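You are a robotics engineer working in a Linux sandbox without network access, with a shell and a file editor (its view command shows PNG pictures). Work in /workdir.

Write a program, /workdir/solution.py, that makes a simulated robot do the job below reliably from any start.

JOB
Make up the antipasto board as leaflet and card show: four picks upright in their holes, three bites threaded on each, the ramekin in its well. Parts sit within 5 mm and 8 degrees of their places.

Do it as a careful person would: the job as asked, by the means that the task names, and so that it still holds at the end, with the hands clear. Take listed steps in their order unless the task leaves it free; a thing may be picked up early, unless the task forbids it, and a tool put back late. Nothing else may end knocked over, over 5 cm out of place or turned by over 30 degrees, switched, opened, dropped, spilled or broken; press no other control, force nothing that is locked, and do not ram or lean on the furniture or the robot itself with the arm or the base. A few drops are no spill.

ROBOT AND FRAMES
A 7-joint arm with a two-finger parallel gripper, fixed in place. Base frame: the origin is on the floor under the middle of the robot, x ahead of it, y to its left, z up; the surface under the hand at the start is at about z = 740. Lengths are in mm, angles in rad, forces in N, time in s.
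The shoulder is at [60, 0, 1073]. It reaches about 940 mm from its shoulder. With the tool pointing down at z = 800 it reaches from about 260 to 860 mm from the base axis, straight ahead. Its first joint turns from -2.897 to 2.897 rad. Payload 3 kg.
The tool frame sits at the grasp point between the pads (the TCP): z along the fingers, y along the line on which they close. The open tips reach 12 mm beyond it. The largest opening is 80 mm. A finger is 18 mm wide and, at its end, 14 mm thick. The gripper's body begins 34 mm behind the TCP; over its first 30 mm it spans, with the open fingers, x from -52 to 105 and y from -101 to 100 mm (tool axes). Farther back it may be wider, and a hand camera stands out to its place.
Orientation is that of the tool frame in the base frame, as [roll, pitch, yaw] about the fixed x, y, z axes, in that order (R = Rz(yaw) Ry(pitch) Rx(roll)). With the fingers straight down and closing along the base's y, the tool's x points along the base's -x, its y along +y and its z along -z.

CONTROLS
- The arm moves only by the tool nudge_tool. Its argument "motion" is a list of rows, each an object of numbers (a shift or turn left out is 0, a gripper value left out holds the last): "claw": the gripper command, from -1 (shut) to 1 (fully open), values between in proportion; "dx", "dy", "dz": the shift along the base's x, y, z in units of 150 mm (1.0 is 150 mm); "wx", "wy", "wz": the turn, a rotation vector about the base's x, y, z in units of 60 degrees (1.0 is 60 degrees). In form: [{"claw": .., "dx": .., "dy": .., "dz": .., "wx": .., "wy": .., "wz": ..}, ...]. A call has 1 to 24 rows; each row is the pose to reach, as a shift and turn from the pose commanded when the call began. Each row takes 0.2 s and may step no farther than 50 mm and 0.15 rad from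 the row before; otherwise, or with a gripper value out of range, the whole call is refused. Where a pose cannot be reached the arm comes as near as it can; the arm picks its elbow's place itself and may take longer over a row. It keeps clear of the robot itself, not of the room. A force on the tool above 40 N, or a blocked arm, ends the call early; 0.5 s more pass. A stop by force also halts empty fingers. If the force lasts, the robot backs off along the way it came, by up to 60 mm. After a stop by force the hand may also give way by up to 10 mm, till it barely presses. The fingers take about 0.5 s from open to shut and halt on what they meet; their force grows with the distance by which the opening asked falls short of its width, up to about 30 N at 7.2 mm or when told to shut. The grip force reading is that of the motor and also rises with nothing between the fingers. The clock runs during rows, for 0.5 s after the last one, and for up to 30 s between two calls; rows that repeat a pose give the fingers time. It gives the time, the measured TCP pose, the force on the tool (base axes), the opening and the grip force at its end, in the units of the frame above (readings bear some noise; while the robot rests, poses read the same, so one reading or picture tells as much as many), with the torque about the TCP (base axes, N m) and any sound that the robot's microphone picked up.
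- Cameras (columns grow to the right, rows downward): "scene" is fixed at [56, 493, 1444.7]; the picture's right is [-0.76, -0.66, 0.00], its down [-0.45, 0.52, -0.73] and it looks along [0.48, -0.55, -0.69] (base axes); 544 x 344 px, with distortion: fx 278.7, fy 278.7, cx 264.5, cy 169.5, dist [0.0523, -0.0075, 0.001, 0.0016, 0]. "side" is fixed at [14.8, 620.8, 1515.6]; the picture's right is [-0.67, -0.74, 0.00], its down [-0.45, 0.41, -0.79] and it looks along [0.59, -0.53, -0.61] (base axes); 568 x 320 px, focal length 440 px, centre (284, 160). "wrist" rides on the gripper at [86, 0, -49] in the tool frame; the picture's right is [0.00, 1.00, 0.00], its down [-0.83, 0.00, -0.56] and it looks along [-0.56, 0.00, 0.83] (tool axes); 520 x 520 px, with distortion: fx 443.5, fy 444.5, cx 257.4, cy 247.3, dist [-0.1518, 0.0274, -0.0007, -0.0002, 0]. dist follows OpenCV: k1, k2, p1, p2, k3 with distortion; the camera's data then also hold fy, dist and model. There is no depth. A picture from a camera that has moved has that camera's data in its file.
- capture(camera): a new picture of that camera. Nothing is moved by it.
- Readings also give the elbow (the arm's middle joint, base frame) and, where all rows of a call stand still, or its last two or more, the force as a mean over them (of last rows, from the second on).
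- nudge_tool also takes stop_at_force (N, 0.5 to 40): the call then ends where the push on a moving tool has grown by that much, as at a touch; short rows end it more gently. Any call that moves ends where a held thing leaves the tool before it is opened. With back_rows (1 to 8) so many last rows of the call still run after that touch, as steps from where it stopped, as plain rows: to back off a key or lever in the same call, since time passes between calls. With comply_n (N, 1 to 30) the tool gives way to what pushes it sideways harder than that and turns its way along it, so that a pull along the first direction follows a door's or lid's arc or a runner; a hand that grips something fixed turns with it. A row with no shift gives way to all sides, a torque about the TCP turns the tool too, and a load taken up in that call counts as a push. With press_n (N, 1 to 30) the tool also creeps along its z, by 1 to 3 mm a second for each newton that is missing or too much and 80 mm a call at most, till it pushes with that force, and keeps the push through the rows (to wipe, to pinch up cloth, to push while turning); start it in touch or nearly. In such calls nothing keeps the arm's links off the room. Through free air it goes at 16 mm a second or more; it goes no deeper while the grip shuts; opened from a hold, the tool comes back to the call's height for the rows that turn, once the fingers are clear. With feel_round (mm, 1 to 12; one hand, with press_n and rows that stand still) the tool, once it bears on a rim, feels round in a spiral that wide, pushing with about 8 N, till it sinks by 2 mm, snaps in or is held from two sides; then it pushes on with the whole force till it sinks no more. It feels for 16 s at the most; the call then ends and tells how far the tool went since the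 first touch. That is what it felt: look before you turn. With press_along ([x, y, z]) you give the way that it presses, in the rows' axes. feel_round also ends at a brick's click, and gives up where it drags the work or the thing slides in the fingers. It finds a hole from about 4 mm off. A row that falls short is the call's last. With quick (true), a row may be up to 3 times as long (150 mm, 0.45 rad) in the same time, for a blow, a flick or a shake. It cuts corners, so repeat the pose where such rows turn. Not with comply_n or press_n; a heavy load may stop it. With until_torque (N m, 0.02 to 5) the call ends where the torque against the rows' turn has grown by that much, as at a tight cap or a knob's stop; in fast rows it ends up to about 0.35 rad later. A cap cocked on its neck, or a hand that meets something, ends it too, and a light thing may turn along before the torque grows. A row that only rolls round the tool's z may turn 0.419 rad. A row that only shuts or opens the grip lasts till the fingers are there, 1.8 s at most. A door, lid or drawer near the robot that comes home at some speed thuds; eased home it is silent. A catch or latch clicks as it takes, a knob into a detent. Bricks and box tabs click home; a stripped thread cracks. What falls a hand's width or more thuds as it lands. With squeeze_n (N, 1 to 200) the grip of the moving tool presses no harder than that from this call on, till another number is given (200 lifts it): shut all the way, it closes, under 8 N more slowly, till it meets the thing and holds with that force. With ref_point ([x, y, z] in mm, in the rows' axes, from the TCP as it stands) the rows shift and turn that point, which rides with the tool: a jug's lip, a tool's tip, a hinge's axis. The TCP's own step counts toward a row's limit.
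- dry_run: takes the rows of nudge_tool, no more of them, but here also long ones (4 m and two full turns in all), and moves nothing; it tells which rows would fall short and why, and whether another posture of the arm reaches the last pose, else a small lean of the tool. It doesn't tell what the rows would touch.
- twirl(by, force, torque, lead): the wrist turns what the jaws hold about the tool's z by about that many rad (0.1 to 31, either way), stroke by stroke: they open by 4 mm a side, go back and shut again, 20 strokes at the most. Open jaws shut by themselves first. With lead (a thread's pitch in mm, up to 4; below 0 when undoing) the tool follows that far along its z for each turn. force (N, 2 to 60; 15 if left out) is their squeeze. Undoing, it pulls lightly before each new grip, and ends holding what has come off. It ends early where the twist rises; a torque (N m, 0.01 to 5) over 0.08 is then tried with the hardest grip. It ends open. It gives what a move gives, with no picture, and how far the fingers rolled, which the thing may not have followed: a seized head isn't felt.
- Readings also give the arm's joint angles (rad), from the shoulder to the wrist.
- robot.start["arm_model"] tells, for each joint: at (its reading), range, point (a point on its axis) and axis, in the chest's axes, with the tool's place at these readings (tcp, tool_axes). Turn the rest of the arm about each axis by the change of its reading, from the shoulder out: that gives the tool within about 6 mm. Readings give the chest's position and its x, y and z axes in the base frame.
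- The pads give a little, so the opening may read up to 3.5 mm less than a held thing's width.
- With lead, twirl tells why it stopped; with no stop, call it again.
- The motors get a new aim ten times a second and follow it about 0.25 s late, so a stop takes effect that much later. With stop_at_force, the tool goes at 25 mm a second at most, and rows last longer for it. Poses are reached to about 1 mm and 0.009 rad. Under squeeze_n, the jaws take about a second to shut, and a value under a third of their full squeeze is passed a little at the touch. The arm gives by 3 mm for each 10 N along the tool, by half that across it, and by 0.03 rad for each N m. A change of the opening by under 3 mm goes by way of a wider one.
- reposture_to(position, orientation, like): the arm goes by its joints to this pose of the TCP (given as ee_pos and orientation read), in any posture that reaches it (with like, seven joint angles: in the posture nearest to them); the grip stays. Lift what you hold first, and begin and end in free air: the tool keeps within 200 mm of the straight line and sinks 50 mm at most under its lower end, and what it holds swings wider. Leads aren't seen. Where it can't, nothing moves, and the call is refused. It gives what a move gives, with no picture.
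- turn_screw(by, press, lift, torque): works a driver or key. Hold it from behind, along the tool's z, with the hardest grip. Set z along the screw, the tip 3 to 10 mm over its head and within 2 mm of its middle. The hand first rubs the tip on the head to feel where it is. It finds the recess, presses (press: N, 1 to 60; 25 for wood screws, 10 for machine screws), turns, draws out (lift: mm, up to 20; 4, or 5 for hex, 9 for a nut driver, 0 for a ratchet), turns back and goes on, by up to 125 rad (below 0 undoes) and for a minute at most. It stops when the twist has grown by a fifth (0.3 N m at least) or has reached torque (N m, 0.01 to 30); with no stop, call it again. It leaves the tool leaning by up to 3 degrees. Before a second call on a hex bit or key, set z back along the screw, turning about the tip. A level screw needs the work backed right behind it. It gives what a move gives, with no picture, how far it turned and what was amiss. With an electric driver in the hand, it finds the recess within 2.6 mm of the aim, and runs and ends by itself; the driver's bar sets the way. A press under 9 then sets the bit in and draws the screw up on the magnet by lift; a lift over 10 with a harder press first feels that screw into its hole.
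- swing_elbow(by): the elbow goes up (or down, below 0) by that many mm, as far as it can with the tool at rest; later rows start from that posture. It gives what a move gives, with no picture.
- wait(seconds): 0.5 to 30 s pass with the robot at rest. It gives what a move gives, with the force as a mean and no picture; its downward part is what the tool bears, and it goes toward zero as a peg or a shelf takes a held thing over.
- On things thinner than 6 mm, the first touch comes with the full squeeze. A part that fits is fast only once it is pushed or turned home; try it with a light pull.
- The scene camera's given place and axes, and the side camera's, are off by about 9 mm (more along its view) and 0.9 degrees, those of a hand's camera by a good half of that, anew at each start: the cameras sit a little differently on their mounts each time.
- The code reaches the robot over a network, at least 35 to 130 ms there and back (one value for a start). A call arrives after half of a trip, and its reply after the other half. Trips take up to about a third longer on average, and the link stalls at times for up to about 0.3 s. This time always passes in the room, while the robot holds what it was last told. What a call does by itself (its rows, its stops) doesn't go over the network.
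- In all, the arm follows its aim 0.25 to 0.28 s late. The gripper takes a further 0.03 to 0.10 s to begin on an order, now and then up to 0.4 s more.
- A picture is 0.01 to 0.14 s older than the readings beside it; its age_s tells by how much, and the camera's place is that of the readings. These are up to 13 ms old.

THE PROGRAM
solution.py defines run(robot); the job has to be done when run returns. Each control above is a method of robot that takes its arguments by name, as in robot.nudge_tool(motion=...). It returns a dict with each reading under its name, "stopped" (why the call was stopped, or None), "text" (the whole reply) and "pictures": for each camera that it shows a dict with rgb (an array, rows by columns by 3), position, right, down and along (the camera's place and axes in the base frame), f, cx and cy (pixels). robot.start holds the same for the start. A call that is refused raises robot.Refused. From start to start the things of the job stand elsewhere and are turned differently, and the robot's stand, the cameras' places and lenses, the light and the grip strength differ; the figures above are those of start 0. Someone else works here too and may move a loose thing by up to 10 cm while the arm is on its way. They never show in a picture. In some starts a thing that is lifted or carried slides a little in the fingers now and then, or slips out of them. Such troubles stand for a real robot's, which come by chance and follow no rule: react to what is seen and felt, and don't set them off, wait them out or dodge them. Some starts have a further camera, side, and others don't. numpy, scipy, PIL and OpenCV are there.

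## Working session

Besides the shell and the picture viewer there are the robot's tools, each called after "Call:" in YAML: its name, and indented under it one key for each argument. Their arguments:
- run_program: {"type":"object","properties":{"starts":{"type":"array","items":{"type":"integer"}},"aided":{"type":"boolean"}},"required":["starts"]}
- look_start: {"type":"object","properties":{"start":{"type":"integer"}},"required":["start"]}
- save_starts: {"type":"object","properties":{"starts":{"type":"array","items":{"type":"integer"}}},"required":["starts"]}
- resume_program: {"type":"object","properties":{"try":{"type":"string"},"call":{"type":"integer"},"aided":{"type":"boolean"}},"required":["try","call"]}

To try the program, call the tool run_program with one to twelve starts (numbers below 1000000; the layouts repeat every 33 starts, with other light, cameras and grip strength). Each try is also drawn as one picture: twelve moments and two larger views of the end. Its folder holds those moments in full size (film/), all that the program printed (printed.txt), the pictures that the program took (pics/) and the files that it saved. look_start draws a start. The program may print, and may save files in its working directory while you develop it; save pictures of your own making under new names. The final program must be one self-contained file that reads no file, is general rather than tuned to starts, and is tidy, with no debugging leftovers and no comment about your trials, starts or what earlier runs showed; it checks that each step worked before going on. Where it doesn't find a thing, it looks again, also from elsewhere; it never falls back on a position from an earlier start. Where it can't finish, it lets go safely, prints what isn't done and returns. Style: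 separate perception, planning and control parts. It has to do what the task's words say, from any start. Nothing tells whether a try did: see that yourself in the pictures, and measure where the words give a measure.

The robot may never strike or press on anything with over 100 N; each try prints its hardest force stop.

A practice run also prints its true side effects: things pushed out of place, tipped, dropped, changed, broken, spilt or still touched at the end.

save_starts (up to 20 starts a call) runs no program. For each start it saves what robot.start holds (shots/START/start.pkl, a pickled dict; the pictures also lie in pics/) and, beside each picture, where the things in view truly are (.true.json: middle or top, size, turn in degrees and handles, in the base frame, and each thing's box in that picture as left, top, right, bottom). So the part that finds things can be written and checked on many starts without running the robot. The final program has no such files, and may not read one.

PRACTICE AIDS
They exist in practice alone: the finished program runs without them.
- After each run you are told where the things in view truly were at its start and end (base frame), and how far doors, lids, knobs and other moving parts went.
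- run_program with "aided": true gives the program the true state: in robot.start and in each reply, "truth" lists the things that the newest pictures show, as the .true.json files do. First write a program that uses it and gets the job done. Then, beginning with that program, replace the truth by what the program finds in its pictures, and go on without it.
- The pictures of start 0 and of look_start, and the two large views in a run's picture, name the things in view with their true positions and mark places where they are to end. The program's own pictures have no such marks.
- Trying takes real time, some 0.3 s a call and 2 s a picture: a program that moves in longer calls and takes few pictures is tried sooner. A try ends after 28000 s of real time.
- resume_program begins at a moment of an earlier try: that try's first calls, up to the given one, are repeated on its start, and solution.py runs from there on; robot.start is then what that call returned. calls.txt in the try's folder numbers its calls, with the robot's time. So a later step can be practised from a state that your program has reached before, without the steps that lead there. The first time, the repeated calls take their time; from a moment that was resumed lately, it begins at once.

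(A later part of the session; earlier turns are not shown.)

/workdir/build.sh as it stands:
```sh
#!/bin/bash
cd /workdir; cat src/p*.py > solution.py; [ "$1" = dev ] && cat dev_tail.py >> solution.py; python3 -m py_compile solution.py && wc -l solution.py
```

```bash
cd /workdir && ./build.sh && wc solution.py && sed -n 1,420p solution.py
```

```text
2022 solution.py
 2022 11941 97991 solution.py
"""Makes up the antipasto board: four picks, three bites on each, then the ramekin.

The file has five parts: the model of the things, perception, planning, control and the job.
Lengths are in mm and angles in rad. A pose is a 4 x 4 matrix in the robot's base frame.
"""
from contextlib import suppress
from dataclasses import dataclass, field
from functools import partial
from itertools import product

import cv2
import numpy as np
from scipy import ndimage
from scipy.spatial.transform import Rotation

# ======================================================================================
# Model: geometry helpers and the shapes of the things
# ======================================================================================

UP = np.array([0.0, 0.0, 1.0])


def make_pose(position=(0, 0, 0), turn=(0, 0, 0)):
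    """Pose from a position and a rotation vector."""
    pose = np.eye(4)
    pose[:3, :3] = Rotation.from_rotvec(np.array(turn, float)).as_matrix()
    pose[:3, 3] = position
    return pose


def yawed(yaw, position=(0, 0, 0)):
    return make_pose(position, (0, 0, yaw))


def shifted(pose, shift):
    """The pose, moved along the base axes."""
    return make_pose(shift) @ pose


def along_axis(position, axis, spin=0.0):
    """Pose whose z is the given axis and whose y is level before the spin."""
    heading = np.arctan2(axis[1], axis[0])
    tilt = np.arctan2(np.hypot(axis[0], axis[1]), axis[2])
    return yawed(heading, position) @ make_pose(turn=(0, tilt, 0)) @ yawed(spin)


def transform(pose, points):
    """Maps n points by one pose or by a stack of poses."""
    return points @ np.swapaxes(pose[..., :3, :3], -1, -2) + pose[..., None, :3, 3]


def inverse(pose):
    return np.linalg.inv(pose)


def norm(vectors):
    return np.linalg.norm(vectors, axis=-1)


def wrap(angle):
    return (angle + np.pi) % (2 * np.pi) - np.pi


def tilt_of(pose):
    """Angle between the pose's z line and the vertical."""
    return np.arccos(np.clip(np.abs(pose[..., 2, 2]), 0, 1))


def is_lying(pose):
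    return tilt_of(pose) > 0.9


def turn_between(first, second):
    """Rotation vector, in base axes, from one pose to another."""
    return Rotation.from_matrix(second[..., :3, :3] @ np.swapaxes(first[..., :3, :3], -1, -2)).as_rotvec()


def revolved(profile, x=0.0):
    """Points on the circles of a list of (radius, height), about an upright axis at x."""
    angles = np.linspace(0, 2 * np.pi, 36, endpoint=False)
    return np.array([(x + r * np.cos(a), r * np.sin(a), z) for r, z in profile for a in angles])


def barrel(radius, pole_radius, height):
    """Points on an ellipsoid whose poles are cut flat."""
    last = np.arccos(pole_radius / radius)
    latitudes = np.linspace(-last, last, 15)
    return revolved(zip(radius * np.cos(latitudes), height / 2 * np.sin(latitudes) / np.sin(last)))


def slab(length, width, bottom, top, corner=0.0):
    """Points round a box with rounded upright edges."""
    angles, x, y = np.linspace(0, np.pi / 2, 7), length / 2 - corner, width / 2 - corner
    return np.array([(sx * (x + corner * np.cos(a)), sy * (y + corner * np.sin(a)), z)
                     for sx, sy, z, a in product((-1, 1), (-1, 1), (bottom, top), angles)])


@dataclass(eq=False)
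class Patch:
    """A convex piece of one colour. A hole shows only from the side that `facing` (z, +-1) names."""
    points: np.ndarray
    colour: str
    facing: int = 0


@dataclass(eq=False)
class Kind:
    """A sort of loose thing, with its middle at the origin and its axis along z."""
    name: str
    colour: str
    width: float
    height: float
    patches: list
    balls: np.ndarray           # spheres (x, y, z, radius) that cover it
    squeeze: float = 15.0
    square: bool = False


def bite(name, colour, width, height, body, bulk, square=False):
    bores = [Patch(revolved([(BORE_RADIUS, side * height / 2)]), "hole", side) for side in (1, -1)]
    return Kind(name, colour, width, height, [Patch(body, colour)] + bores, np.array([[0, 0, 0, bulk]]), square=square)


BORE_RADIUS = 3.7
MOZZARELLA = bite("mozzarella", "white", 28, 25, barrel(14.4, 7.4, 25), 14.5)
TOMATO = bite("tomato", "red", 26, 24, barrel(13.3, 6.3, 24), 13.5)
OLIVE = bite("olive", "green", 20, 25, barrel(10.2, 6.1, 25), 12.0)
SALAMI = bite("salami", "red", 32, 16, barrel(15.8, 14.8, 16), 17.0)
CHEESE = bite("cheese", "yellow", 20, 20, slab(20, 20, -10, 10), 14.5, square=True)
BITES = (MOZZARELLA, TOMATO, OLIVE, SALAMI, CHEESE)

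FOOT_LENGTH, FOOT_RADIUS = 32.0, 5.0
PICK = Kind("pick", "red", 3, 125,
            [Patch(revolved([(3.6, -62.5), (FOOT_RADIUS, -59.5), (FOOT_RADIUS, -30.5)]), "red"),
             Patch(revolved([(1.5, -30.5), (1.5, 54), (0.4, 62.5)]), "wood")],
            np.array([[0, 0, z, 5.5 if z < -30 else 2.5] for z in np.linspace(-58, 60.5, 21)]), squeeze=200.0)
RAMEKIN = Kind("ramekin", "blue", 52, 34, [Patch(revolved([(22.5, -17), (25.3, -13.5), (26, 17)]), "blue")],
               np.array([[*point, 9.5] for point in revolved([(17.5, -9), (17.5, 10)])[::3]]), squeeze=200.0)

# What the card shows on each pick, bottom bite first, from the far end of the board to the well.
RECIPE = ((MOZZARELLA, TOMATO, OLIVE), (SALAMI, CHEESE, OLIVE)) * 2

TABLE_Z = 740.0
ROBOT_RADIUS = 280.0

# Furniture has its origin in the middle of its top face. The board's x points to the well.
BOARD_SIZE = np.array([320.0, 120.0, 32.0])
HOLE_X, HOLE_RADIUS, HOLE_DEPTH = (-125.0, -67.0, -9.0, 49.0), 5.3, 18.0
WELL_X, WELL_RADIUS, WELL_DEPTH = 114.6, 27.5, 20.0
BOARD_BODY = Patch(slab(*BOARD_SIZE[:2], -BOARD_SIZE[2], 0, corner=14), "wood")
BOARD_HOLES = [Patch(revolved([(HOLE_RADIUS, 0)], x), "hole", 1) for x in HOLE_X]
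BOARD_WELL = Patch(revolved([(WELL_RADIUS, 0)], WELL_X), "rim", 1)
BOARD_OPENINGS = BOARD_HOLES + [BOARD_WELL]

PREP_SIZE = np.array([230.0, 185.0, 10.0])
PREP_BODY = Patch(slab(*PREP_SIZE[:2], -PREP_SIZE[2], 0), "blue")

# The pick stand, as one block round each of its sockets.
SOCKET_SIZE, SOCKET_DEPTH = np.array([52.0, 52.0, 22.0]), 12.0


def stands_in_socket(kind, pose):
    return kind is PICK and tilt_of(pose) < 0.4


# Leaflet and card are tents. Their origin is the middle of the front foot; x points behind them.
PANEL_SIZES, PANEL_LEAN = ((420.0, 297.0), (260.0, 184.0)), 0.436


def panel_face(width, length):
    back, top = length * np.sin(PANEL_LEAN), length * np.cos(PANEL_LEAN)
    grid = product(np.linspace(0, 1, 12), np.linspace(-width / 2, width / 2, 12))
    return np.array([(share * back, y, share * top) for share, y in grid])


# The hand as boxes (lowest corner, highest corner) in the tool frame.
HAND_BODY = np.array([
    [(-21, -101, -100), (21, 101, -34)],    # palm
    [(-52, -24, -100), (-20, 24, -44)],     # lug on its back
    [(20, -15, -110), (70, 15, -68)],       # camera bracket
    [(66, -16, -92), (108, 16, -48)],       # camera
    [(-46, -46, -160), (46, 46, -98)],      # flange
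], float)
FINGER_REACH = 12.0


def finger_boxes(opening):
    half = opening / 2
    right = np.array([[(-9, half, -9), (9, half + 16, FINGER_REACH)], [(-10.5, half + 6, -34), (10.5, half + 27, -9)]])
    left = np.sort(right * [1, -1, 1], axis=1)
    return np.concatenate([right, left])


def box_corners(box):
    return np.array(list(product(*np.transpose(box))))


@dataclass(eq=False)
class Thing:
    """A loose thing that has been seen, and how often it has since been looked for in vain."""
    kind: Kind
    pose: np.ndarray
    missed: int = 0
    failures: int = 0
    tried: list = field(default_factory=list)       # tool poses of grasps that came to nothing

    @property
    def position(self):
        return self.pose[:3, 3]

    @property
    def middle(self):
        """The middle of its coloured part."""
        points = self.kind.patches[0].points
        return transform(self.pose, (points.min(axis=0) + points.max(axis=0))[None] / 2)[0]

    def is_same(self, other):
        """Whether the other is this thing, perhaps seen a second time."""
        apart = self.middle - other.middle
        return norm(apart[:2]) < 25 if self.kind is other.kind is PICK else norm(apart) < 10


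@dataclass(eq=False)
class Slot:
    """A place in the finished board. Its pose is in the board's frame."""
    kind: Kind
    pose: np.ndarray
    label: str
    filled: bool = False
    lean: np.ndarray = field(default_factory=lambda: np.zeros(3))       # for a bite: how far its pick's tip is aside


def leaflet_steps():
    """The places to fill, step by step: picks, bottom bites, middle bites, olives, ramekin."""
    pick_z = PICK.height / 2 - HOLE_DEPTH
    steps = [[Slot(PICK, make_pose((x, 0, pick_z)), f"pick {i + 1}") for i, x in enumerate(HOLE_X)]]
    for level in range(3):
        steps.append([])
        for i, (x, stack) in enumerate(zip(HOLE_X, RECIPE)):
            z = FOOT_LENGTH - HOLE_DEPTH + sum(kind.height for kind in stack[:level]) + stack[level].height / 2
            steps[-1].append(Slot(stack[level], make_pose((x, 0, z)), f"{stack[level].name} on pick {i + 1}"))
    return steps + [[Slot(RAMEKIN, make_pose((WELL_X, 0, RAMEKIN.height / 2 - WELL_DEPTH)), "ramekin in its well")]]


@dataclass(eq=False)
class World:
    """What is known of the table."""
    steps: list = field(default_factory=leaflet_steps)
    table: np.ndarray = None                        # outline
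    board: np.ndarray = None
    prep: np.ndarray = None
    panels: list = field(default_factory=list)      # (pose, size)
    sockets: list = field(default_factory=list)     # where picks have stood in the stand
    things: list = field(default_factory=list)

    @property
    def slots(self):
        return [slot for step in self.steps for slot in step]

    def stack_of(self, slot):
        """All the places over the same hole as this one."""
        return [other for other in self.slots if other.pose[0, 3] == slot.pose[0, 3]]

    def placed(self):
        return [Thing(slot.kind, self.board @ slot.pose) for slot in self.slots if slot.filled]

    def table_margin(self, position):
        """How far a point lies within the table's edge and outside the robot's own foot."""
        within_edge = cv2.pointPolygonTest(self.table, tuple(map(float, position[:2])), True)
        return min(within_edge, norm(position[:2]) - ROBOT_RADIUS)

    def support_z(self, position):
        """Height of the surface under a point."""
        for pose, size in ((self.board, BOARD_SIZE), (self.prep, PREP_SIZE)):
            if pose is not None and np.all(np.abs(transform(inverse(pose), position[None])[0, :2]) < size[:2] / 2):
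                return pose[2, 3]
        return TABLE_Z

    def is_over_board(self, position):
        return self.support_z(position) == self.board[2, 3]


# ======================================================================================
# Perception: finding things in the wrist camera's pictures and measuring their poses
# ======================================================================================

LOCKED = 1e-4       # spread of a pose parameter that a fit may not change
EDGE_SPREAD = 0.35  # pixels by which an outline may seem shifted outward or inward


class Camera:
    """The wrist camera: its lens, its white balance and its mount on the tool."""

    def __init__(self, picture, tool):
        self.focal = np.array([picture["f"], picture.get("fy", picture["f"])], float)
        self.centre = np.array([picture["cx"], picture["cy"]], float)
        self.dist = np.array(picture.get("dist", np.zeros(5)), float)
        axes = np.column_stack([picture["right"], picture["down"], picture["along"]])
        self.mount = inverse(tool) @ make_pose(picture["position"], Rotation.from_matrix(axes).as_rotvec())
        self.slack = 6.0    # how far the mount may be off
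        self.gain = grey_balance(picture["rgb"])
        rows, columns = np.indices(picture["rgb"].shape[:2])
        matrix = np.array([[self.focal[0], 0, self.centre[0]], [0, self.focal[1], self.centre[1]], [0, 0, 1]])
        pixels = np.dstack([columns, rows]).reshape(-1, 1, 2).astype(float)
        flat = cv2.undistortPointsIter(pixels, matrix, self.dist, None, None, (cv2.TERM_CRITERIA_COUNT, 15, 0))
        self.rays = np.dstack([flat.reshape(*rows.shape, 2), np.ones(rows.shape)]).astype(np.float32)

    def project(self, points):
        """Pixels of points in the camera's frame. Points behind it land far outside the picture."""
        depth = np.maximum(points[..., 2], 1e-3)
        x, y = np.clip(points[..., 0] / depth, -4, 4), np.clip(points[..., 1] / depth, -4, 4)
        k1, k2, p1, p2, k3 = self.dist
        r2 = x * x + y * y
        radial = 1 + r2 * (k1 + r2 * (k2 + r2 * k3))
        bent = (x * radial + 2 * p1 * x * y + p2 * (r2 + 2 * x * x),
                y * radial + 2 * p2 * x * y + p1 * (r2 + 2 * y * y))
        return np.stack(bent, axis=-1) * self.focal + self.centre


class View:
    """One picture, white-balanced, with the tool pose at which it was taken."""

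    def __init__(self, camera, rgb, tool, opening):
        self.camera, self.tool = camera, tool
        self.rgb = cv2.GaussianBlur((rgb * camera.gain).astype(np.float32), (0, 0), 0.6)
        self.free = np.ones(rgb.shape[:2], bool)
        self.free[:3] = self.free[-3:] = self.free[:, :3] = self.free[:, -3:] = False
        for box in finger_boxes(opening):
            self.free &= ~self.cover(transform(tool, box_corners(box + [[-camera.slack], [camera.slack]])))

    @property
    def pose(self):
        return self.tool @ self.camera.mount

    def project(self, points):
        return self.camera.project(transform(inverse(self.pose), points))

    def ray(self, pixel):
        """Unit vector, in base axes, through a pixel."""
        local = cv2.getRectSubPix(self.camera.rays, (1, 1), (float(pixel[0]), float(pixel[1])))[0, 0]
        return self.pose[:3, :3] @ local / norm(local)

    def at_height(self, pixel, z):
        ray, eye = self.ray(pixel), self.pose[:3, 3]
        return eye + ray * (z - eye[2]) / min(ray[2], -0.05)

    def scale_at(self, point):
        """Pixels for each mm at a point."""
        return self.camera.focal[0] / norm(point - self.pose[:3, 3])

    def sample(self, image, pixels):
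        """Bilinear samples of an image at a two-dimensional array of pixels."""
        return cv2.remap(image, pixels.astype(np.float32), None, cv2.INTER_LINEAR, borderMode=cv2.BORDER_REPLICATE)

    def shows(self, pixels):
        """Which of the pixels lie in the picture and beside the fingers."""
        index = np.clip(np.round(pixels).astype(int), 0, np.array(self.free.shape[::-1]) - 1)
        return self.free[index[..., 1], index[..., 0]]

    def cover(self, points):
        """Mask of the pixels that the convex body of these points covers."""
        mask = np.zeros(self.rgb.shape[:2], np.uint8)
        _, pixels, _ = outline(self, points, 6.0)
        if len(pixels) > 2:
            cv2.fillPoly(mask, [np.round(pixels).astype(np.int32)], 1)
        return mask > 0


# ---- colours

def chroma(rgb):
    """Log ratios of red and of blue to green; shadows hardly change them."""
    logs = np.log(rgb + 2.0)
    return logs[..., 0] - logs[..., 1], logs[..., 2] - logs[..., 1]


def grey_balance(rgb):
    """Channel gains that make the table, the commonest dull colour in the picture, grey."""
    ratios = np.stack(chroma(cv2.GaussianBlur(rgb, (0, 0), 1.5)[: 2 * len(rgb) // 3: 3, ::3]), axis=-1).reshape(-1, 2)
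    cast = np.zeros(2)
    for width in (0.12, 0.08, 0.05, 0.03, 0.03):
        weights = np.exp(-0.5 * (norm(ratios - cast) / width) ** 2) + 1e-12
        cast = weights @ ratios / weights.sum()
    return np.exp([-cast[0], 0.0, -cast[1]])


def ramp(values, zero, one):
    return np.clip((values - zero) / (one - zero), 0, 1)


def likeness(colour, rgb):
    """How much, from 0 to 1, white-balanced pixels look like a named colour."""
    red, blue = chroma(rgb)
    warmth = red / np.maximum(-blue, 0.05)
    if colour == "green":
        return ramp(-blue, 0.25, 0.55) * ramp(warmth, 0.06, -0.04)
    if colour == "yellow":
        return ramp(-blue, 0.3, 0.6) * ramp(warmth, -0.02, 0.08) * ramp(warmth, 0.38, 0.28)
    if colour == "wood":
        return ramp(-blue, 0.18, 0.36) * ramp(warmth, 0.12, 0.3) * ramp(warmth, 1.5, 1.0)
    if colour == "red":
        return ramp(red, 0.16, 0.38) * ramp(warmth, 1.1, 1.7) * ramp(blue, 0.15, 0.0)
    if colour == "blue":
        return ramp(-red, 0.06, 0.18) * ramp(blue, 0.02, 0.1)
    return ramp(np.abs(red - 0.03), 0.24, 0.12) * ramp(np.abs(blue + 0.1), 0.36, 0.2)


def edge_gate(colour, inside, outside):
    """How well the colours on both sides of a step suit the outline of a patch."""
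    darker = (outside.sum(-1) - inside.sum(-1)) / (outside.sum(-1) + inside.sum(-1) + 15)
    if colour == "hole":
        return ramp(darker, 0.02, 0.12)
    if colour == "rim":
        return likeness("wood", outside) * ramp(darker, -0.1, 0.08)
    if colour == "white":
        alike = ramp(darker, -0.06, 0.0) * ramp(chroma(outside)[1] - chroma(inside)[1], 0.07, 0.02)
        return likeness(colour, inside) * (1 - 0.8 * likeness(colour, outside) * alike)
    return likeness(colour, inside) * (1 - 0.75 * likeness(colour, outside))
```

```bash
cd /workdir && cat src/p2_plan.py
```

```text
# ======================================================================================
# Planning: reach, clearance, and the choice of views, grasps and routes
# ======================================================================================

SHOULDER = np.array([60.0, 0.0])
FINGERS_DOWN = np.diag([1.0, -1.0, -1.0, 1.0])
MIDDLE_TWIST = -0.785           # middle of the last joint's range
HEADINGS = np.arange(24) * np.pi / 12
UNUSABLE = 1e3                  # a cost from which on a choice is ruled out
LAST_LOOK = 50.0                # how far over its grasp the hand looks at a thing once more
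LIFT = 45.0                     # how far a thing goes straight up when it is taken


def hand_pose(position, heading, tilt):
    """Tool pose with the camera's side toward `heading`; a positive tilt raises the camera."""
    return yawed(heading, position) @ make_pose(turn=(0, -tilt, 0)) @ FINGERS_DOWN


def polar(poses):
    """Tool poses as radius, bearing, height, wrist twist and lean (3): a space in which lines are good paths."""
    offset = poses[..., :2, 3] - SHOULDER
    bearing = np.arctan2(offset[..., 1], offset[..., 0])
    heading = np.arctan2(poses[..., 0, 1], -poses[..., 1, 1])
    twist = MIDDLE_TWIST + wrap(np.pi - heading + bearing - MIDDLE_TWIST)
    level = Rotation.from_rotvec(heading[..., None] * UP).inv()
    lean = (level * Rotation.from_matrix(poses[..., :3, :3] @ FINGERS_DOWN[:3, :3])).as_rotvec()
    return np.concatenate([np.stack([norm(offset), bearing, poses[..., 2, 3], twist], axis=-1), lean], axis=-1)


def from_polar(coordinates):
    radius, bearing, z, twist, *lean = coordinates
    position = (*(SHOULDER + radius * np.array([np.cos(bearing), np.sin(bearing)])), z)
    return yawed(np.pi + bearing - twist, position) @ make_pose(turn=lean) @ FINGERS_DOWN


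def leg(start, goal, step, turn):
    """Poses from one tool pose to another that speed up and slow down gently."""
    first, last = polar(start), polar(goal)
    change = last - first
    length = norm(change[:3] * (1, max(first[0], last[0]), 1))
    angle = max(abs(change[1] - change[3]) + norm(change[4:]), abs(change[3]))
    count = int(1.5 * max(length / step, angle / turn)) + 1
    times = np.arange(1, count + 1) / count
    return [from_polar(first + change * t * t * (3 - 2 * t)) for t in times]


def path(start, corners, step, turn):
    """Poses from a start by way of the corners, at most `step` and `turn` apart."""
    return [pose for a, b in zip([start] + corners, corners) for pose in leg(a, b, step, turn)]


class Kinematics:
    """The arm's chain, solved with the elbow up."""

    def __init__(self, start):
        model, chest = start["arm_model"], np.array(start["chest position"], float)
        self.at = np.array(model["at"], float)
        self.points = np.array(model["point"], float) + chest
        self.axes = np.array(model["axis"], float) / norm(np.array(model["axis"], float))[:, None]
        self.tool = make_pose(model["tcp"] + chest, Rotation.from_matrix(np.transpose(model["tool_axes"])).as_rotvec())
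        self.limits = np.array(model["range"], float)
        self.limits[3, 0], self.limits[5, 0] = 0.47, 0.05   # the stretched elbow and the wrist folded over

    def forward(self, joints):
        """Tool poses, and the points and directions of the joints' axes, for rows of joint angles."""
        chain = np.tile(np.eye(4), (len(joints), 1, 1))
        points, axes = [], []
        for point, axis, angles in zip(self.points, self.axes, (joints - self.at).T):
            points.append(chain[:, :3, :3] @ point + chain[:, :3, 3])
            axes.append(chain[:, :3, :3] @ axis)
            link = np.tile(np.eye(4), (len(joints), 1, 1))
            link[:, :3, :3] = Rotation.from_rotvec(angles[:, None] * axis).as_matrix()
            link[:, :3, 3] = point - link[:, :3, :3] @ point
            chain = chain @ link
        return chain @ self.tool, np.stack(points, axis=1), np.stack(axes, axis=1)

    def joints_for(self, poses):
        """Joint angles for each pose, the points on their axes, and whether they reach it."""
        coordinates = polar(poses)
        joints = np.tile([0, 0.3, 0, 1.8, 0, 1.0, 0], (len(poses), 1))
        joints[:, 0], joints[:, 6] = coordinates[:, 1], coordinates[:, 3]
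        moving = [0, 1, 3, 4, 5, 6]
        for _ in range(16):
            tools, points, axes = self.forward(joints)
            errors = np.hstack([(poses - tools)[:, :3, 3] / 400, turn_between(tools, poses)])
            slopes = np.concatenate([np.cross(axes, tools[:, None, :3, 3] - points) / 400, axes], axis=2)[:, moving]
            damped = slopes @ np.swapaxes(slopes, 1, 2) + 1e-3 * np.eye(6)
            step = np.linalg.solve(damped, slopes @ errors[..., None])[..., 0]
            joints[:, moving] += step / np.maximum(1, norm(step) / 0.6)[:, None]
            joints = np.clip(joints, *(self.limits + [-0.05, 0.05]).T)
        return joints, points, norm(errors) < 0.01

    def solve(self, poses):
        """For each pose: the joints' distance from their limits (below 0 if out of reach), and the links' spheres."""
        joints, points, reached = self.joints_for(poses)
        margin = np.minimum(joints - self.limits[:, 0], self.limits[:, 1] - joints).min(axis=1)
        wrist, forearm = points[:, 5], points[:, 3] - points[:, 5]
        flange_end = poses[:, :3, 3] - 207 * poses[:, :3, 2]
        links = [flange_end, flange_end - 50 * poses[:, :3, 2], wrist, wrist + 0.25 * forearm, wrist + 0.5 * forearm]
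        return np.where(reached, margin, -1.0), np.stack(links, axis=1)


LINK_RADII = np.array([55.0, 55.0, 70.0, 65.0, 65.0])       # of the spheres that Kinematics.solve gives


def skin(boxes, spacing=17.0):
    """Points on the faces of boxes."""
    points = []
    for low, high in boxes:
        marks = [np.linspace(a, b, int(np.ceil((b - a) / spacing)) + 1) for a, b in zip(low, high)]
        grid = np.array(list(product(*marks)))
        points.append(grid[np.any(np.isclose(grid, low) | np.isclose(grid, high), axis=1)])
    return np.concatenate(points)


def box_distance(points, box):
    """Signed distance from points to a box given by its lowest and highest corner."""
    beyond = np.maximum(box[0] - points, points - box[1])
    return np.sqrt(np.square(np.maximum(beyond, 0)).sum(axis=-1)) + np.minimum(beyond.max(axis=-1), 0)


def tent_distance(points, size):
    """Signed distance, never too large, from points to a solid tent with a few mm to spare."""
    ridge_x, ridge_z = size[1] * np.sin(PANEL_LEAN), size[1] * np.cos(PANEL_LEAN)
    x, y, z = np.abs(points[..., 0] - ridge_x), np.abs(points[..., 1]), points[..., 2] - ridge_z
    from_faces, from_ends = np.maximum(x * np.cos(PANEL_LEAN) + z * np.sin(PANEL_LEAN), z), y - size[0] / 2
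    outside = np.hypot(np.maximum(from_faces, 0), np.maximum(from_ends, 0))
    return outside + np.minimum(np.maximum(from_faces, from_ends), 0) - 3


def top_box(size):
    """Box of a given size that hangs under the origin."""
    return np.array([(-size[0] / 2, -size[1] / 2, -size[2]), (size[0] / 2, size[1] / 2, 0)])


def balls_of(kind, pose):
    return np.column_stack([transform(pose, kind.balls[:, :3]), kind.balls[:, 3]])


def stand_blocks(world):
    """The pick stand as a row of blocks, one round each socket."""
    sockets = world.sockets + [t.middle for t in world.things if stands_in_socket(t.kind, t.pose)]
    links = [complex(*(first - second)[:2]) for first, second in product(sockets, repeat=2)]
    heading = np.angle(sum(link ** 2 for link in links if abs(link) < 130)) / 2
    return [(yawed(heading, (*place[:2], TABLE_Z + SOCKET_SIZE[2])), SOCKET_SIZE) for place in sockets]


BODY_SKIN = skin(HAND_BODY)


class Obstacles:
    """Everything on the table but one thing: the furniture as solids, the things as spheres."""

    def __init__(self, world, but=None):
        others = [t for t in world.things if t is not but]
        self.balls = np.concatenate([np.zeros((0, 4))] + [balls_of(t.kind, t.pose) for t in others + world.placed()])
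        blocks = stand_blocks(world) + [(world.board, BOARD_SIZE), (world.prep, PREP_SIZE + (6, 6, 0))]
        self.solids = [(inverse(pose), partial(box_distance, box=top_box(size)))
                       for pose, size in blocks if pose is not None]
        self.solids += [(inverse(pose), partial(tent_distance, size=size)) for pose, size in world.panels]

    def from_solids(self, points, radii=0.0):
        """Least distance from each row of points, or of spheres round them, to the table and the furniture."""
        least = (points[..., 2] - radii).min(axis=1) - TABLE_Z
        middle = points.mean(axis=1)
        extent = (norm(points - middle[:, None]) + radii).max(axis=1)
        for to_local, distance in self.solids:
            near = distance(transform(to_local, middle)) < extent + 40
            if near.any():
                least[near] = np.minimum(least[near], (distance(transform(to_local, points[near])) - radii).min(axis=1))
        return least

    def from_all(self, points, radii=0.0):
        """The same for the furniture and the things."""
        from_balls = (norm(points[:, :, None] - self.balls[:, :3]) - self.balls[:, 3]).min(axis=2, initial=np.inf)
        return np.minimum(self.from_solids(points, radii), (from_balls - radii).min(axis=1))

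    def hide(self, target, sights):
        """For directions of sight, whether the furniture hides much of a small thing at a point."""
        return self.from_solids(target - sights[:, None] * np.arange(12, 70, 5)[:, None]) < 4

    def around(self, spots):
        """Free distance round spots on the table."""
        points = np.column_stack([spots[:, :2], np.full(len(spots), TABLE_Z + 5)])
        from_balls = (norm(points[:, None] - self.balls[:, :3]) - self.balls[:, 3]).min(axis=1, initial=np.inf)
        from_solids = [distance(transform(to_local, points)) for to_local, distance in self.solids]
        return np.min(from_solids + [from_balls], axis=0)

    def boxes_from_balls(self, poses, boxes):
        """Least distance from boxes that ride on the tool to the spheres."""
        balls = self.balls[norm(self.balls[:, None, :3] - poses[:, :3, 3]).min(axis=1) < 220]
        local = transform(inverse(poses), balls[:, :3])
        return np.min([(box_distance(local, box) - balls[:, 3]).min(axis=1, initial=np.inf) for box in boxes], axis=0)

    def clearances(self, poses, opening, links):
        """For tool poses: room from fingers to furniture, fingers to things, and the rest of the arm to either."""
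        fingers = finger_boxes(opening)
        body = np.min([self.from_solids(transform(poses, BODY_SKIN)), self.boxes_from_balls(poses, HAND_BODY),
                       self.from_all(links, LINK_RADII)], axis=0)
        return self.from_solids(transform(poses, skin(fingers, 10))), self.boxes_from_balls(poses, fingers), body


def shortage(room, least, ample):
    """Cost of having less room than is ample: 1 at the least, prohibitive below it."""
    return np.square(np.maximum(ample - room, 0) / (ample - least)) + UNUSABLE * (room < least)


def viewing_distance(kind):
    return 185.0 if kind in BITES else 230.0


def jaw_opening(kind):
    """Opening with which the fingers pass a thing."""
    return kind.width + 13.0


def squeeze_for(thing):
    """A fallen pick is taken across the ends of the pads, where the full squeeze could force its stem out."""
    return 16.0 if thing.kind is PICK and not stands_in_socket(PICK, thing.pose) else thing.kind.squeeze


def grip_height(kind):
    """Where on its axis a thing is taken: a pick near its tip, the ramekin by its rim."""
    return {PICK: kind.height / 2 - 26, RAMEKIN: kind.height / 2 - 3}.get(kind, 0.0)


@dataclass(eq=False)
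class Grasp:
    tool: np.ndarray
    thing: np.ndarray       # the thing's pose, with its z as it is to point in the end
    height: float           # where on the thing's axis the fingers close
    opening: float          # with which they pass it

    @property
    def held(self):
        """The thing's pose in the tool frame once the fingers have centred it."""
        held = inverse(self.tool) @ self.thing
        held[1, 3] = -self.height * held[1, 2]
        return held


def foot_pinches(pick):
    """Grasps that take a fallen pick's foot from end to end, with one finger on the stem. They need no room
    beside the pick. Each comes with its tilt and a cost."""
    foot = along_axis(pick.middle, pick.pose[:3, 2]) @ make_pose(turn=(0, -np.pi / 2, 0))
    options = []
    for side, skew, tilt, aside in product((-1, 1), np.arange(-2, 3) * 0.08, np.arange(-4, 5) * 0.17, range(-7, 8)):
        tool = foot @ hand_pose((0, 0, 0), side * np.pi / 2 + skew, tilt) @ make_pose((aside, 0, -FINGER_REACH - 0.8))
        grasp = Grasp(tool, pick.pose, (FOOT_LENGTH - PICK.height) / 2, FOOT_LENGTH + 11)
        options.append((grasp, tilt, 15 + 3 * tilt ** 2 + 8 * abs(skew) + 0.02 * aside ** 2))
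    return options


PICK_TIP = PICK.height - HOLE_DEPTH     # height of a seated pick's tip over the board


def release_pose(slot, board, depth):
    """Where a thing is let go: in its seat, or, for a bite, threaded `depth` under the pick's tip."""
    pose = slot.pose.copy()
    if slot.kind in BITES:
        pose[2, 3] = max(pose[2, 3], PICK_TIP - depth)
    return board @ pose


def search_ring(radius):
    """Level offsets round an aim, each across from the one before."""
    return [radius * np.array([np.cos(angle), np.sin(angle), 0]) for angle in np.array([0, 3, 1, 4, 2, 5]) * np.pi / 3]


class Planner:
    """Chooses tool poses and routes that the arm reaches with room to spare."""

    def __init__(self, kinematics, camera, world):
        self.kinematics, self.camera, self.world = kinematics, camera, world

    def cost(self, poses, opening, obstacles, rises=(0.0,), room=1.0):
        """Cost of the tool standing at each pose and at the given heights over it. `room` scales the clearances."""
        margin, links = self.kinematics.solve(poses)
        if max(rises) > 0:
            margin = np.minimum(margin, self.kinematics.solve(shifted(poses, max(rises) * UP))[0])
        cost = 3 * shortage(margin, 0.15, 0.5)
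        worst = np.zeros(len(poses))
        for rise in rises:
            usable = cost + worst < UNUSABLE
            if usable.any():
                raised = shifted(poses[usable], rise * UP)
                floor, beside, body = np.divide(obstacles.clearances(raised, opening, links[usable] + rise * UP), room)
                tight = shortage(floor, 0.8, 2) + 4 * shortage(beside, 1, 8) + 4 * shortage(body, 3, 12)
                worst[usable] = np.maximum(worst[usable], tight)
        return cost + worst

    def view(self, target, distance, twist, opening, unlike=(), tilt=0.0, lowest=0.0):
        """Tool pose that has a free sight of a point, from another side than the earlier views; or None."""
        options = list(product(HEADINGS, (-0.4, -0.2, 0.0, 0.2, 0.4), (1.0, 1.3, 1.7)))
        headings, leans, stretches = np.transpose(options)
        in_tool = transform(self.camera.mount, distance * stretches[:, None] * UP)
        poses = np.array([hand_pose(target, heading, lean) @ make_pose(-point)
                          for heading, lean, point in zip(headings, leans, in_tool)])
        sights = (poses @ self.camera.mount)[:, :3, 2]
        obstacles = Obstacles(self.world)
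        cost = self.cost(poses, opening, obstacles, room=5.0) + UNUSABLE * (poses[:, 2, 3] < lowest)
        cost += 0.5 * np.abs(polar(poses)[:, 3] - twist) + 8 * (leans - tilt) ** 2 + 4 * (stretches - 1)
        cost += 10 * ramp(obstacles.from_all(target - sights[:, None] * np.arange(36, 140, 8)[:, None]), 14, 2)
        cost += 10 * obstacles.hide(target, sights)
        for view in unlike:
            cost += 8 * ramp(np.arccos(np.clip(sights @ view.pose[:3, 2], -1, 1)), 0.7, 0.2)
        return poses[np.argmin(cost)] if cost.min() < UNUSABLE else None

    def blind_spots(self):
        """Spots on the table, a hand's width apart, that the board and the stand hide from the robot's side."""
        obstacles, spots = Obstacles(self.world), []
        sides = np.array([(1, 0), (-1, 0), (0.5, 1), (-0.5, 1), (0.5, -1), (-0.5, -1)])
        for (pose, size), side in product([(self.world.board, BOARD_SIZE)] + stand_blocks(self.world), sides):
            spot = transform(pose, np.array([[*side * (size[:2] / 2 + 8), 5 - size[2]]]))[0]
            faces_away = pose[:2, :2] @ np.trunc(side) @ (spot[:2] - SHOULDER) > -150
            if faces_away and obstacles.around(spot[None])[0] > 0 and all(norm(spot - other) > 70 for other in spots):
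                spots.append(spot)
        return spots

    def placing(self, slot, held):
        """The best tool pose at which a thing that is held like this can be let go, and its cost."""
        spins = HEADINGS[::6] if slot.kind.square else HEADINGS
        depths = (26.0, 17.0) if slot.kind in BITES else (0.0,)
        seats = [release_pose(slot, self.world.board, depth) @ yawed(spin) for depth, spin in product(depths, spins)]
        poses = np.array(seats) @ inverse(held)
        cost = self.cost(poses, jaw_opening(slot.kind), Obstacles(self.world), (2.0, 20.0, 45.0))
        cost += np.repeat([(depths[0] - depth) / 6 for depth in depths], len(spins))
        cost += 0.25 * np.abs(polar(poses)[:, 3])
        return poses[np.argmin(cost)], cost.min()

    def over_the_tips(self, tool, kind, held):
        """A tool pose raised so far that the held thing hangs well over the picks."""
        bottom = (tool @ held)[2, 3] - kind.height / 2
        return shifted(tool, (self.world.board[2, 3] + PICK_TIP + 26 - bottom) * UP)

    def parking(self, kind, grasp):
        """Tool pose that sets the held thing down as it lay, on the roomiest spot of the table; or None."""
        obstacles = Obstacles(self.world)
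        height = TABLE_Z + grasp.thing[2, 3] - self.world.support_z(grasp.thing[:3, 3])
        spots = np.array([(*(SHOULDER + r * np.array([np.cos(a), np.sin(a)])), height)
                          for r, a in product(np.arange(400, 620, 30), np.arange(-1.4, 1.7, 0.06))])
        inside = np.array([self.world.table_margin(spot) for spot in spots])
        cost = shortage(np.minimum(obstacles.around(spots), inside - 20), 25, 130)
        cost += np.square((norm(spots[:, :2] - SHOULDER) - 520) / 200) + norm(spots - self.world.board[:3, 3]) / 2000
        ranked = spots[np.argsort(cost)]
        balls, to_origin = balls_of(kind, grasp.thing), make_pose(-grasp.thing[:3, 3])
        for few in np.split(ranked[:32], 8):
            moves = np.array([yawed(yaw, spot) for spot, yaw in product(few, HEADINGS)]) @ to_origin
            room = [np.min(obstacles.around(points) - balls[:, 3]) for points in transform(moves, balls[:, :3])]
            poses = moves @ grasp.tool
            cost = self.cost(poses, grasp.opening, obstacles, (2.0, 40.0))
            cost += np.abs(polar(poses)[:, 3]) + 5 * shortage(np.array(room), 5, 100)
            if cost.min() < UNUSABLE:
                return poses[np.argmin(cost)]
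        return None

    def grasps_round(self, thing, heights, spins, tilts, rolls, farthest, as_ball=False):
        """Grasps at heights on a thing's axis, or round the vertical if it is taken as a ball, drawn back
        (by `farthest` at most) to keep the fingers over the surface. Each comes with its tilt and a cost."""
        kind = thing.kind
        floor = self.world.support_z(thing.position) + {PICK: 1.0, RAMEKIN: 2.0 + WELL_DEPTH}.get(kind, 2.0)
        base = thing.pose if kind.square else along_axis(thing.position, thing.pose[:3, 2])
        ways = [base] + [base @ make_pose(turn=(np.pi, 0, 0))] * int(kind in BITES and is_lying(base) and not as_ball)
        opening, options = jaw_opening(kind), []
        tips = np.concatenate([box_corners(box) for box in finger_boxes(opening)])
        for way, height, spin, tilt, roll in product(ways, heights, spins, np.radians(tilts), np.radians(rolls)):
            frame = make_pose(thing.position) if as_ball else way
            tool = frame @ hand_pose(height * UP, spin, tilt) @ make_pose(turn=(roll, 0, 0))
            if tool[2, 2] < -0.55 and abs(tool[2, 1]) < 0.55:
                least = max(2.0, (floor - transform(tool, tips)[:, 2].min()) / -tool[2, 2])
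                cost, most = 3 * tilt_of(tool) ** 2 + 2 * tilt ** 2 + 6 * tool[2, 1] ** 2, farthest
                if kind is PICK:        # its stem is to pass through the pads, and better aslant than square
                    cost, most = cost + 6 * (abs(tilt) > 1.45), min(most, FINGER_REACH - 1 + 8 * np.cos(tilt))
                options += [(Grasp(tool @ make_pose(-back * UP), way, height, opening), tilt, cost + 0.25 * back)
                            for back in (least, least + 3.5) if back < most and (back == least or back < 9.5)]
        return options

    def is_hidden(self, thing, poses):
        """For the tool poses of grasps, whether the thing is hidden from the last look."""
        sights = thing.middle - (shifted(poses, LAST_LOOK * UP) @ self.camera.mount)[:, :3, 3]
        return Obstacles(self.world).hide(thing.middle, sights / norm(sights)[:, None])

    def rate_grasps(self, thing, options, twist, room=1.0):
        """The whole cost of grasps that all have the same opening."""
        grasps, _, own_costs = zip(*options)
        poses, obstacles = np.array([grasp.tool for grasp in grasps]), Obstacles(self.world, but=thing)
        cost = own_costs + 0.25 * np.abs(polar(poses)[:, 3] - twist)
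        cost += sum(6 * (norm(turn_between(old, poses)) < 0.3) for old in thing.tried)
        cost += 8 * self.is_hidden(thing, poses)
        return cost + self.cost(poses, grasps[0].opening, obstacles, (0.0, 12.0, 40.0), room)

    def grasp(self, thing, slot, twist):
        """The grasp that suits where a thing lies, its slot and the way between them; or None."""
        spins = HEADINGS[::6] if thing.kind.square else HEADINGS
        tilts = (-60, -50, -40, -30, -22, -15, -8, 0, 10, 20, 30, 40, 50, 60, 70, 80, 90)
        farthest = 15.0 if thing.kind is PICK and is_lying(thing.pose) else 9.5
        options = self.grasps_round(thing, [grip_height(thing.kind)], spins, tilts, [0], farthest)
        if not options:
            return None
        cost, placings = self.rate_grasps(thing, options, twist), {}
        best, least = None, UNUSABLE
        for index in np.argsort(cost):
            grasp, tilt, _ = options[index]
            if cost[index] >= least:
                break
            if tilt not in placings:
                placings[tilt] = self.placing(slot, grasp.held)
            seat, seat_cost = placings[tilt]
            if cost[index] + seat_cost < least and self.can_carry(thing, grasp, seat):
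                best, least = grasp, cost[index] + seat_cost
        return best

    def can_carry(self, thing, grasp, seat):
        load = (thing.kind, grasp.held)
        start, goal = shifted(grasp.tool, LIFT * UP), self.over_the_tips(seat, *load)
        return self.route(start, goal, thing.kind.width, load, but=thing) is not None

    def makeshift_grasp(self, thing, twist):
        """Any grasp that gets a thing out of a tight spot, to be set down elsewhere; or None."""
        kind = thing.kind
        if stands_in_socket(kind, thing.pose):
            return None
        heights = np.arange(-54, 55, 12) if kind is PICK else [grip_height(kind)]
        spins, farthest = np.arange(48) * np.pi / 24, 9.5 if kind is RAMEKIN else 16.0
        for step in (10, 5):
            rolls = range(-20, 21, step) if kind in BITES else [0]
            options = self.grasps_round(thing, heights, spins, range(-90, 91, step), rolls, farthest)
            if kind in BITES and tilt_of(thing.pose) > 0.15:
                balls = self.grasps_round(thing, heights, spins, range(-50, 51, step), rolls, farthest, as_ball=True)
                options += [(grasp, tilt, cost + 2) for grasp, tilt, cost in balls]
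            batches = [options[i:i + 1000] for i in range(0, len(options), 1000)]
            if kind is PICK:
                batches.append(foot_pinches(thing))
                options += batches[-1]
            cost = [each for batch in batches for each in self.rate_grasps(thing, batch, twist, 0.7)]
            if min(cost, default=UNUSABLE) < UNUSABLE:
                return options[np.argmin(cost)][0]
        return None

    def route(self, start, goal, opening, load=None, but=None):
        """Corners of a free route between two tool poses. `load` is the held thing's kind and pose in the tool."""
        obstacles = Obstacles(self.world, but)
        best = (-np.inf, None)
        for corners in self.route_options(start, goal, keep_lean=load is not None):
            poses = np.array([start] + path(start, corners, 30.0, 0.25))
            margin, links = self.kinematics.solve(poses)
            room = np.min(obstacles.clearances(poses, opening, links), axis=0)
            if load:
                balls = balls_of(*load)
                room = np.minimum(room, obstacles.from_all(transform(poses, balls[:, :3]), balls[:, 3]))
            from_ends = [room[i] + 0.25 * norm(poses[:, :3, 3] - poses[i, :3, 3]) for i in (0, -1)]
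            spare = np.min(room - np.minimum(25.0, np.minimum(*from_ends)))
            if margin.min() >= min(0.1, margin[0]) and spare > best[0]:
                best = (spare, corners)
            if best[0] > -3:
                break
        return best[1] if best[0] > -18 else None

    @staticmethod
    def route_options(start, goal, keep_lean):
        """Routes from the most direct to the highest, the higher ones also drawn in toward the robot."""
        yield [goal]
        top = max(start[2, 3], goal[2, 3])
        for z, reach in product(sorted({top, top + 45, max(top, 1010), max(top, 1090)}), (np.inf, 620, 480)):
            corners = []
            for end in (start, goal):
                place = polar(end)
                if place[0] > reach and not keep_lean:
                    place[4:] = 0
                place[0], place[2] = min(place[0], reach), z
                corners.append(from_polar(place))
            yield corners + [goal]
```

```bash
cd /workdir && cat src/p3_control.py; 
```

```text
# ======================================================================================
# Control: moving the arm and the fingers
# ======================================================================================

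class Setback(Exception):
    """A step did not work out. The job may try it again."""


class DeadEnd(Exception):
    """Something has gone wrong that the job cannot make good."""


class Arm:
    """Turns tool poses into calls of the robot and keeps track of the pose that it was told."""

    ROWS, SHIFT_UNIT, TURN_UNIT = 24, 150.0, np.pi / 3
    FULL_OPENING, EMPTY_OPENING = 80.0, 0.7     # shut fingers that read less than the latter hold nothing

    def __init__(self, robot):
        self.robot, self.reading = robot, robot.start
        self.aim, self.checks = self.pose, 0
        self.asked_opening = min(self.opening, self.FULL_OPENING)

    @property
    def pose(self):
        return make_pose(self.reading["ee_pos"], Rotation.from_euler("xyz", self.reading["orientation"]).as_rotvec())

    @property
    def opening(self):
        return float(self.reading["opening"])

    @property
    def span(self):
        """The widest that the fingers will stand during the next move."""
        return max(self.opening, self.asked_opening)

    def call(self, control, **arguments):
        try:
            self.reading = control(**arguments)
        except self.robot.Refused as refusal:
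            raise Setback(f"the robot refused a call ({refusal})") from refusal

    def row(self, pose):
        shift, turn = (pose - self.aim)[:3, 3] / self.SHIFT_UNIT, turn_between(self.aim, pose) / self.TURN_UNIT
        values = (2 * self.asked_opening / self.FULL_OPENING - 1, *shift, *turn)
        return dict(zip(("claw", "dx", "dy", "dz", "wx", "wy", "wz"), map(float, values)))

    def follow(self, poses, **options):
        """Runs through the poses, one row each. Tells whether it got to the end."""
        while poses:
            far = np.flatnonzero(norm(turn_between(self.aim, np.array(poses))) > 2.6)
            count = min([self.ROWS, len(poses), *far[:1]])
            self.call(self.robot.nudge_tool, motion=[self.row(pose) for pose in poses[:count]], **options)
            if self.reading["stopped"]:
                return False
            self.aim, poses = poses[count - 1], poses[count:]
        return True

    def correct_aim(self):
        """Each arrival scatters a little; their mean tells where the arm is really being held."""
        shift, turn = (self.pose - self.aim)[:3, 3], turn_between(self.aim, self.pose)
        self.checks = 0 if norm(shift) > 4 or norm(turn) > 0.04 else self.checks + 1
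        share = max(1 / (self.checks + 1), 0.15)
        attitude = make_pose(turn=turn_between(np.eye(4), self.aim))
        self.aim = make_pose(self.aim[:3, 3] + share * shift, share * turn) @ attitude

    def forget_aim(self):
        self.aim, self.checks = self.pose, 0

    def move(self, corners, step=42.0, turn=0.135):
        """Goes through free air by way of the corners."""
        poses = path(self.aim, corners, step, turn)
        if not self.follow(poses + poses[-1:]):
            self.forget_aim()
            raise Setback(f"the arm was stopped on its way ({self.reading['stopped']})")
        self.correct_aim()
        if norm((self.pose - corners[-1])[:3, 3]) > 10:
            raise Setback("the arm fell short of its pose")

    def rise(self, height, step=20.0):
        self.move([shifted(self.aim, height * UP)], step)

    def lower(self, z, force, step):
        """Goes straight down to a height, slowly at the last, or until a touch. Gives the height that is left."""
        drop = self.aim[2, 3] - z
        heights = [height for height in (*np.arange(drop - step, 3.0, -step), 3.0, 2.0, 1.0) if height < drop] + [0.0]
        if not self.follow([shifted(self.aim, (height - drop) * UP) for height in heights], stop_at_force=force):
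            self.aim[2, 3] = self.pose[2, 3]
        return self.pose[2, 3] - z

    def set_fingers(self, opening, **options):
        self.asked_opening = float(np.clip(opening, 0, self.FULL_OPENING))
        self.follow([self.aim.copy()] * 2, **options)

    def grips_something(self):
        """Whether the shut fingers still stand apart once they have come to rest."""
        if self.asked_opening > 0:
            return False
        self.forget_aim()
        self.set_fingers(0)
        return self.opening > self.EMPTY_OPENING

    def straighten_elbow(self):
        """Swings the elbow back up, where the planner expects it, if it has drifted aside."""
        joints = self.reading["joint angles"]
        if abs(np.sin(joints[2]) * np.sin(joints[1])) > 0.12:
            self.call(self.robot.swing_elbow, by=150)
            self.forget_aim()

    @property
    def is_contorted(self):
        """Whether the shoulder or the wrist has flipped over, which brings the joints near their limits."""
        joints = self.reading["joint angles"]
        return abs(joints[2]) > 1.4 or abs(joints[4]) > 2.3 or joints[5] < 0.0

    def reposture(self, pose, joints):
        angles = Rotation.from_matrix(pose[:3, :3]).as_euler("xyz")
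        self.call(self.robot.reposture_to,
                  position=pose[:3, 3].tolist(), orientation=angles.tolist(), like=joints.tolist())
        self.forget_aim()

    def picture(self):
        return self.robot.capture(camera="wrist")["pictures"]["wrist"]["rgb"]
```

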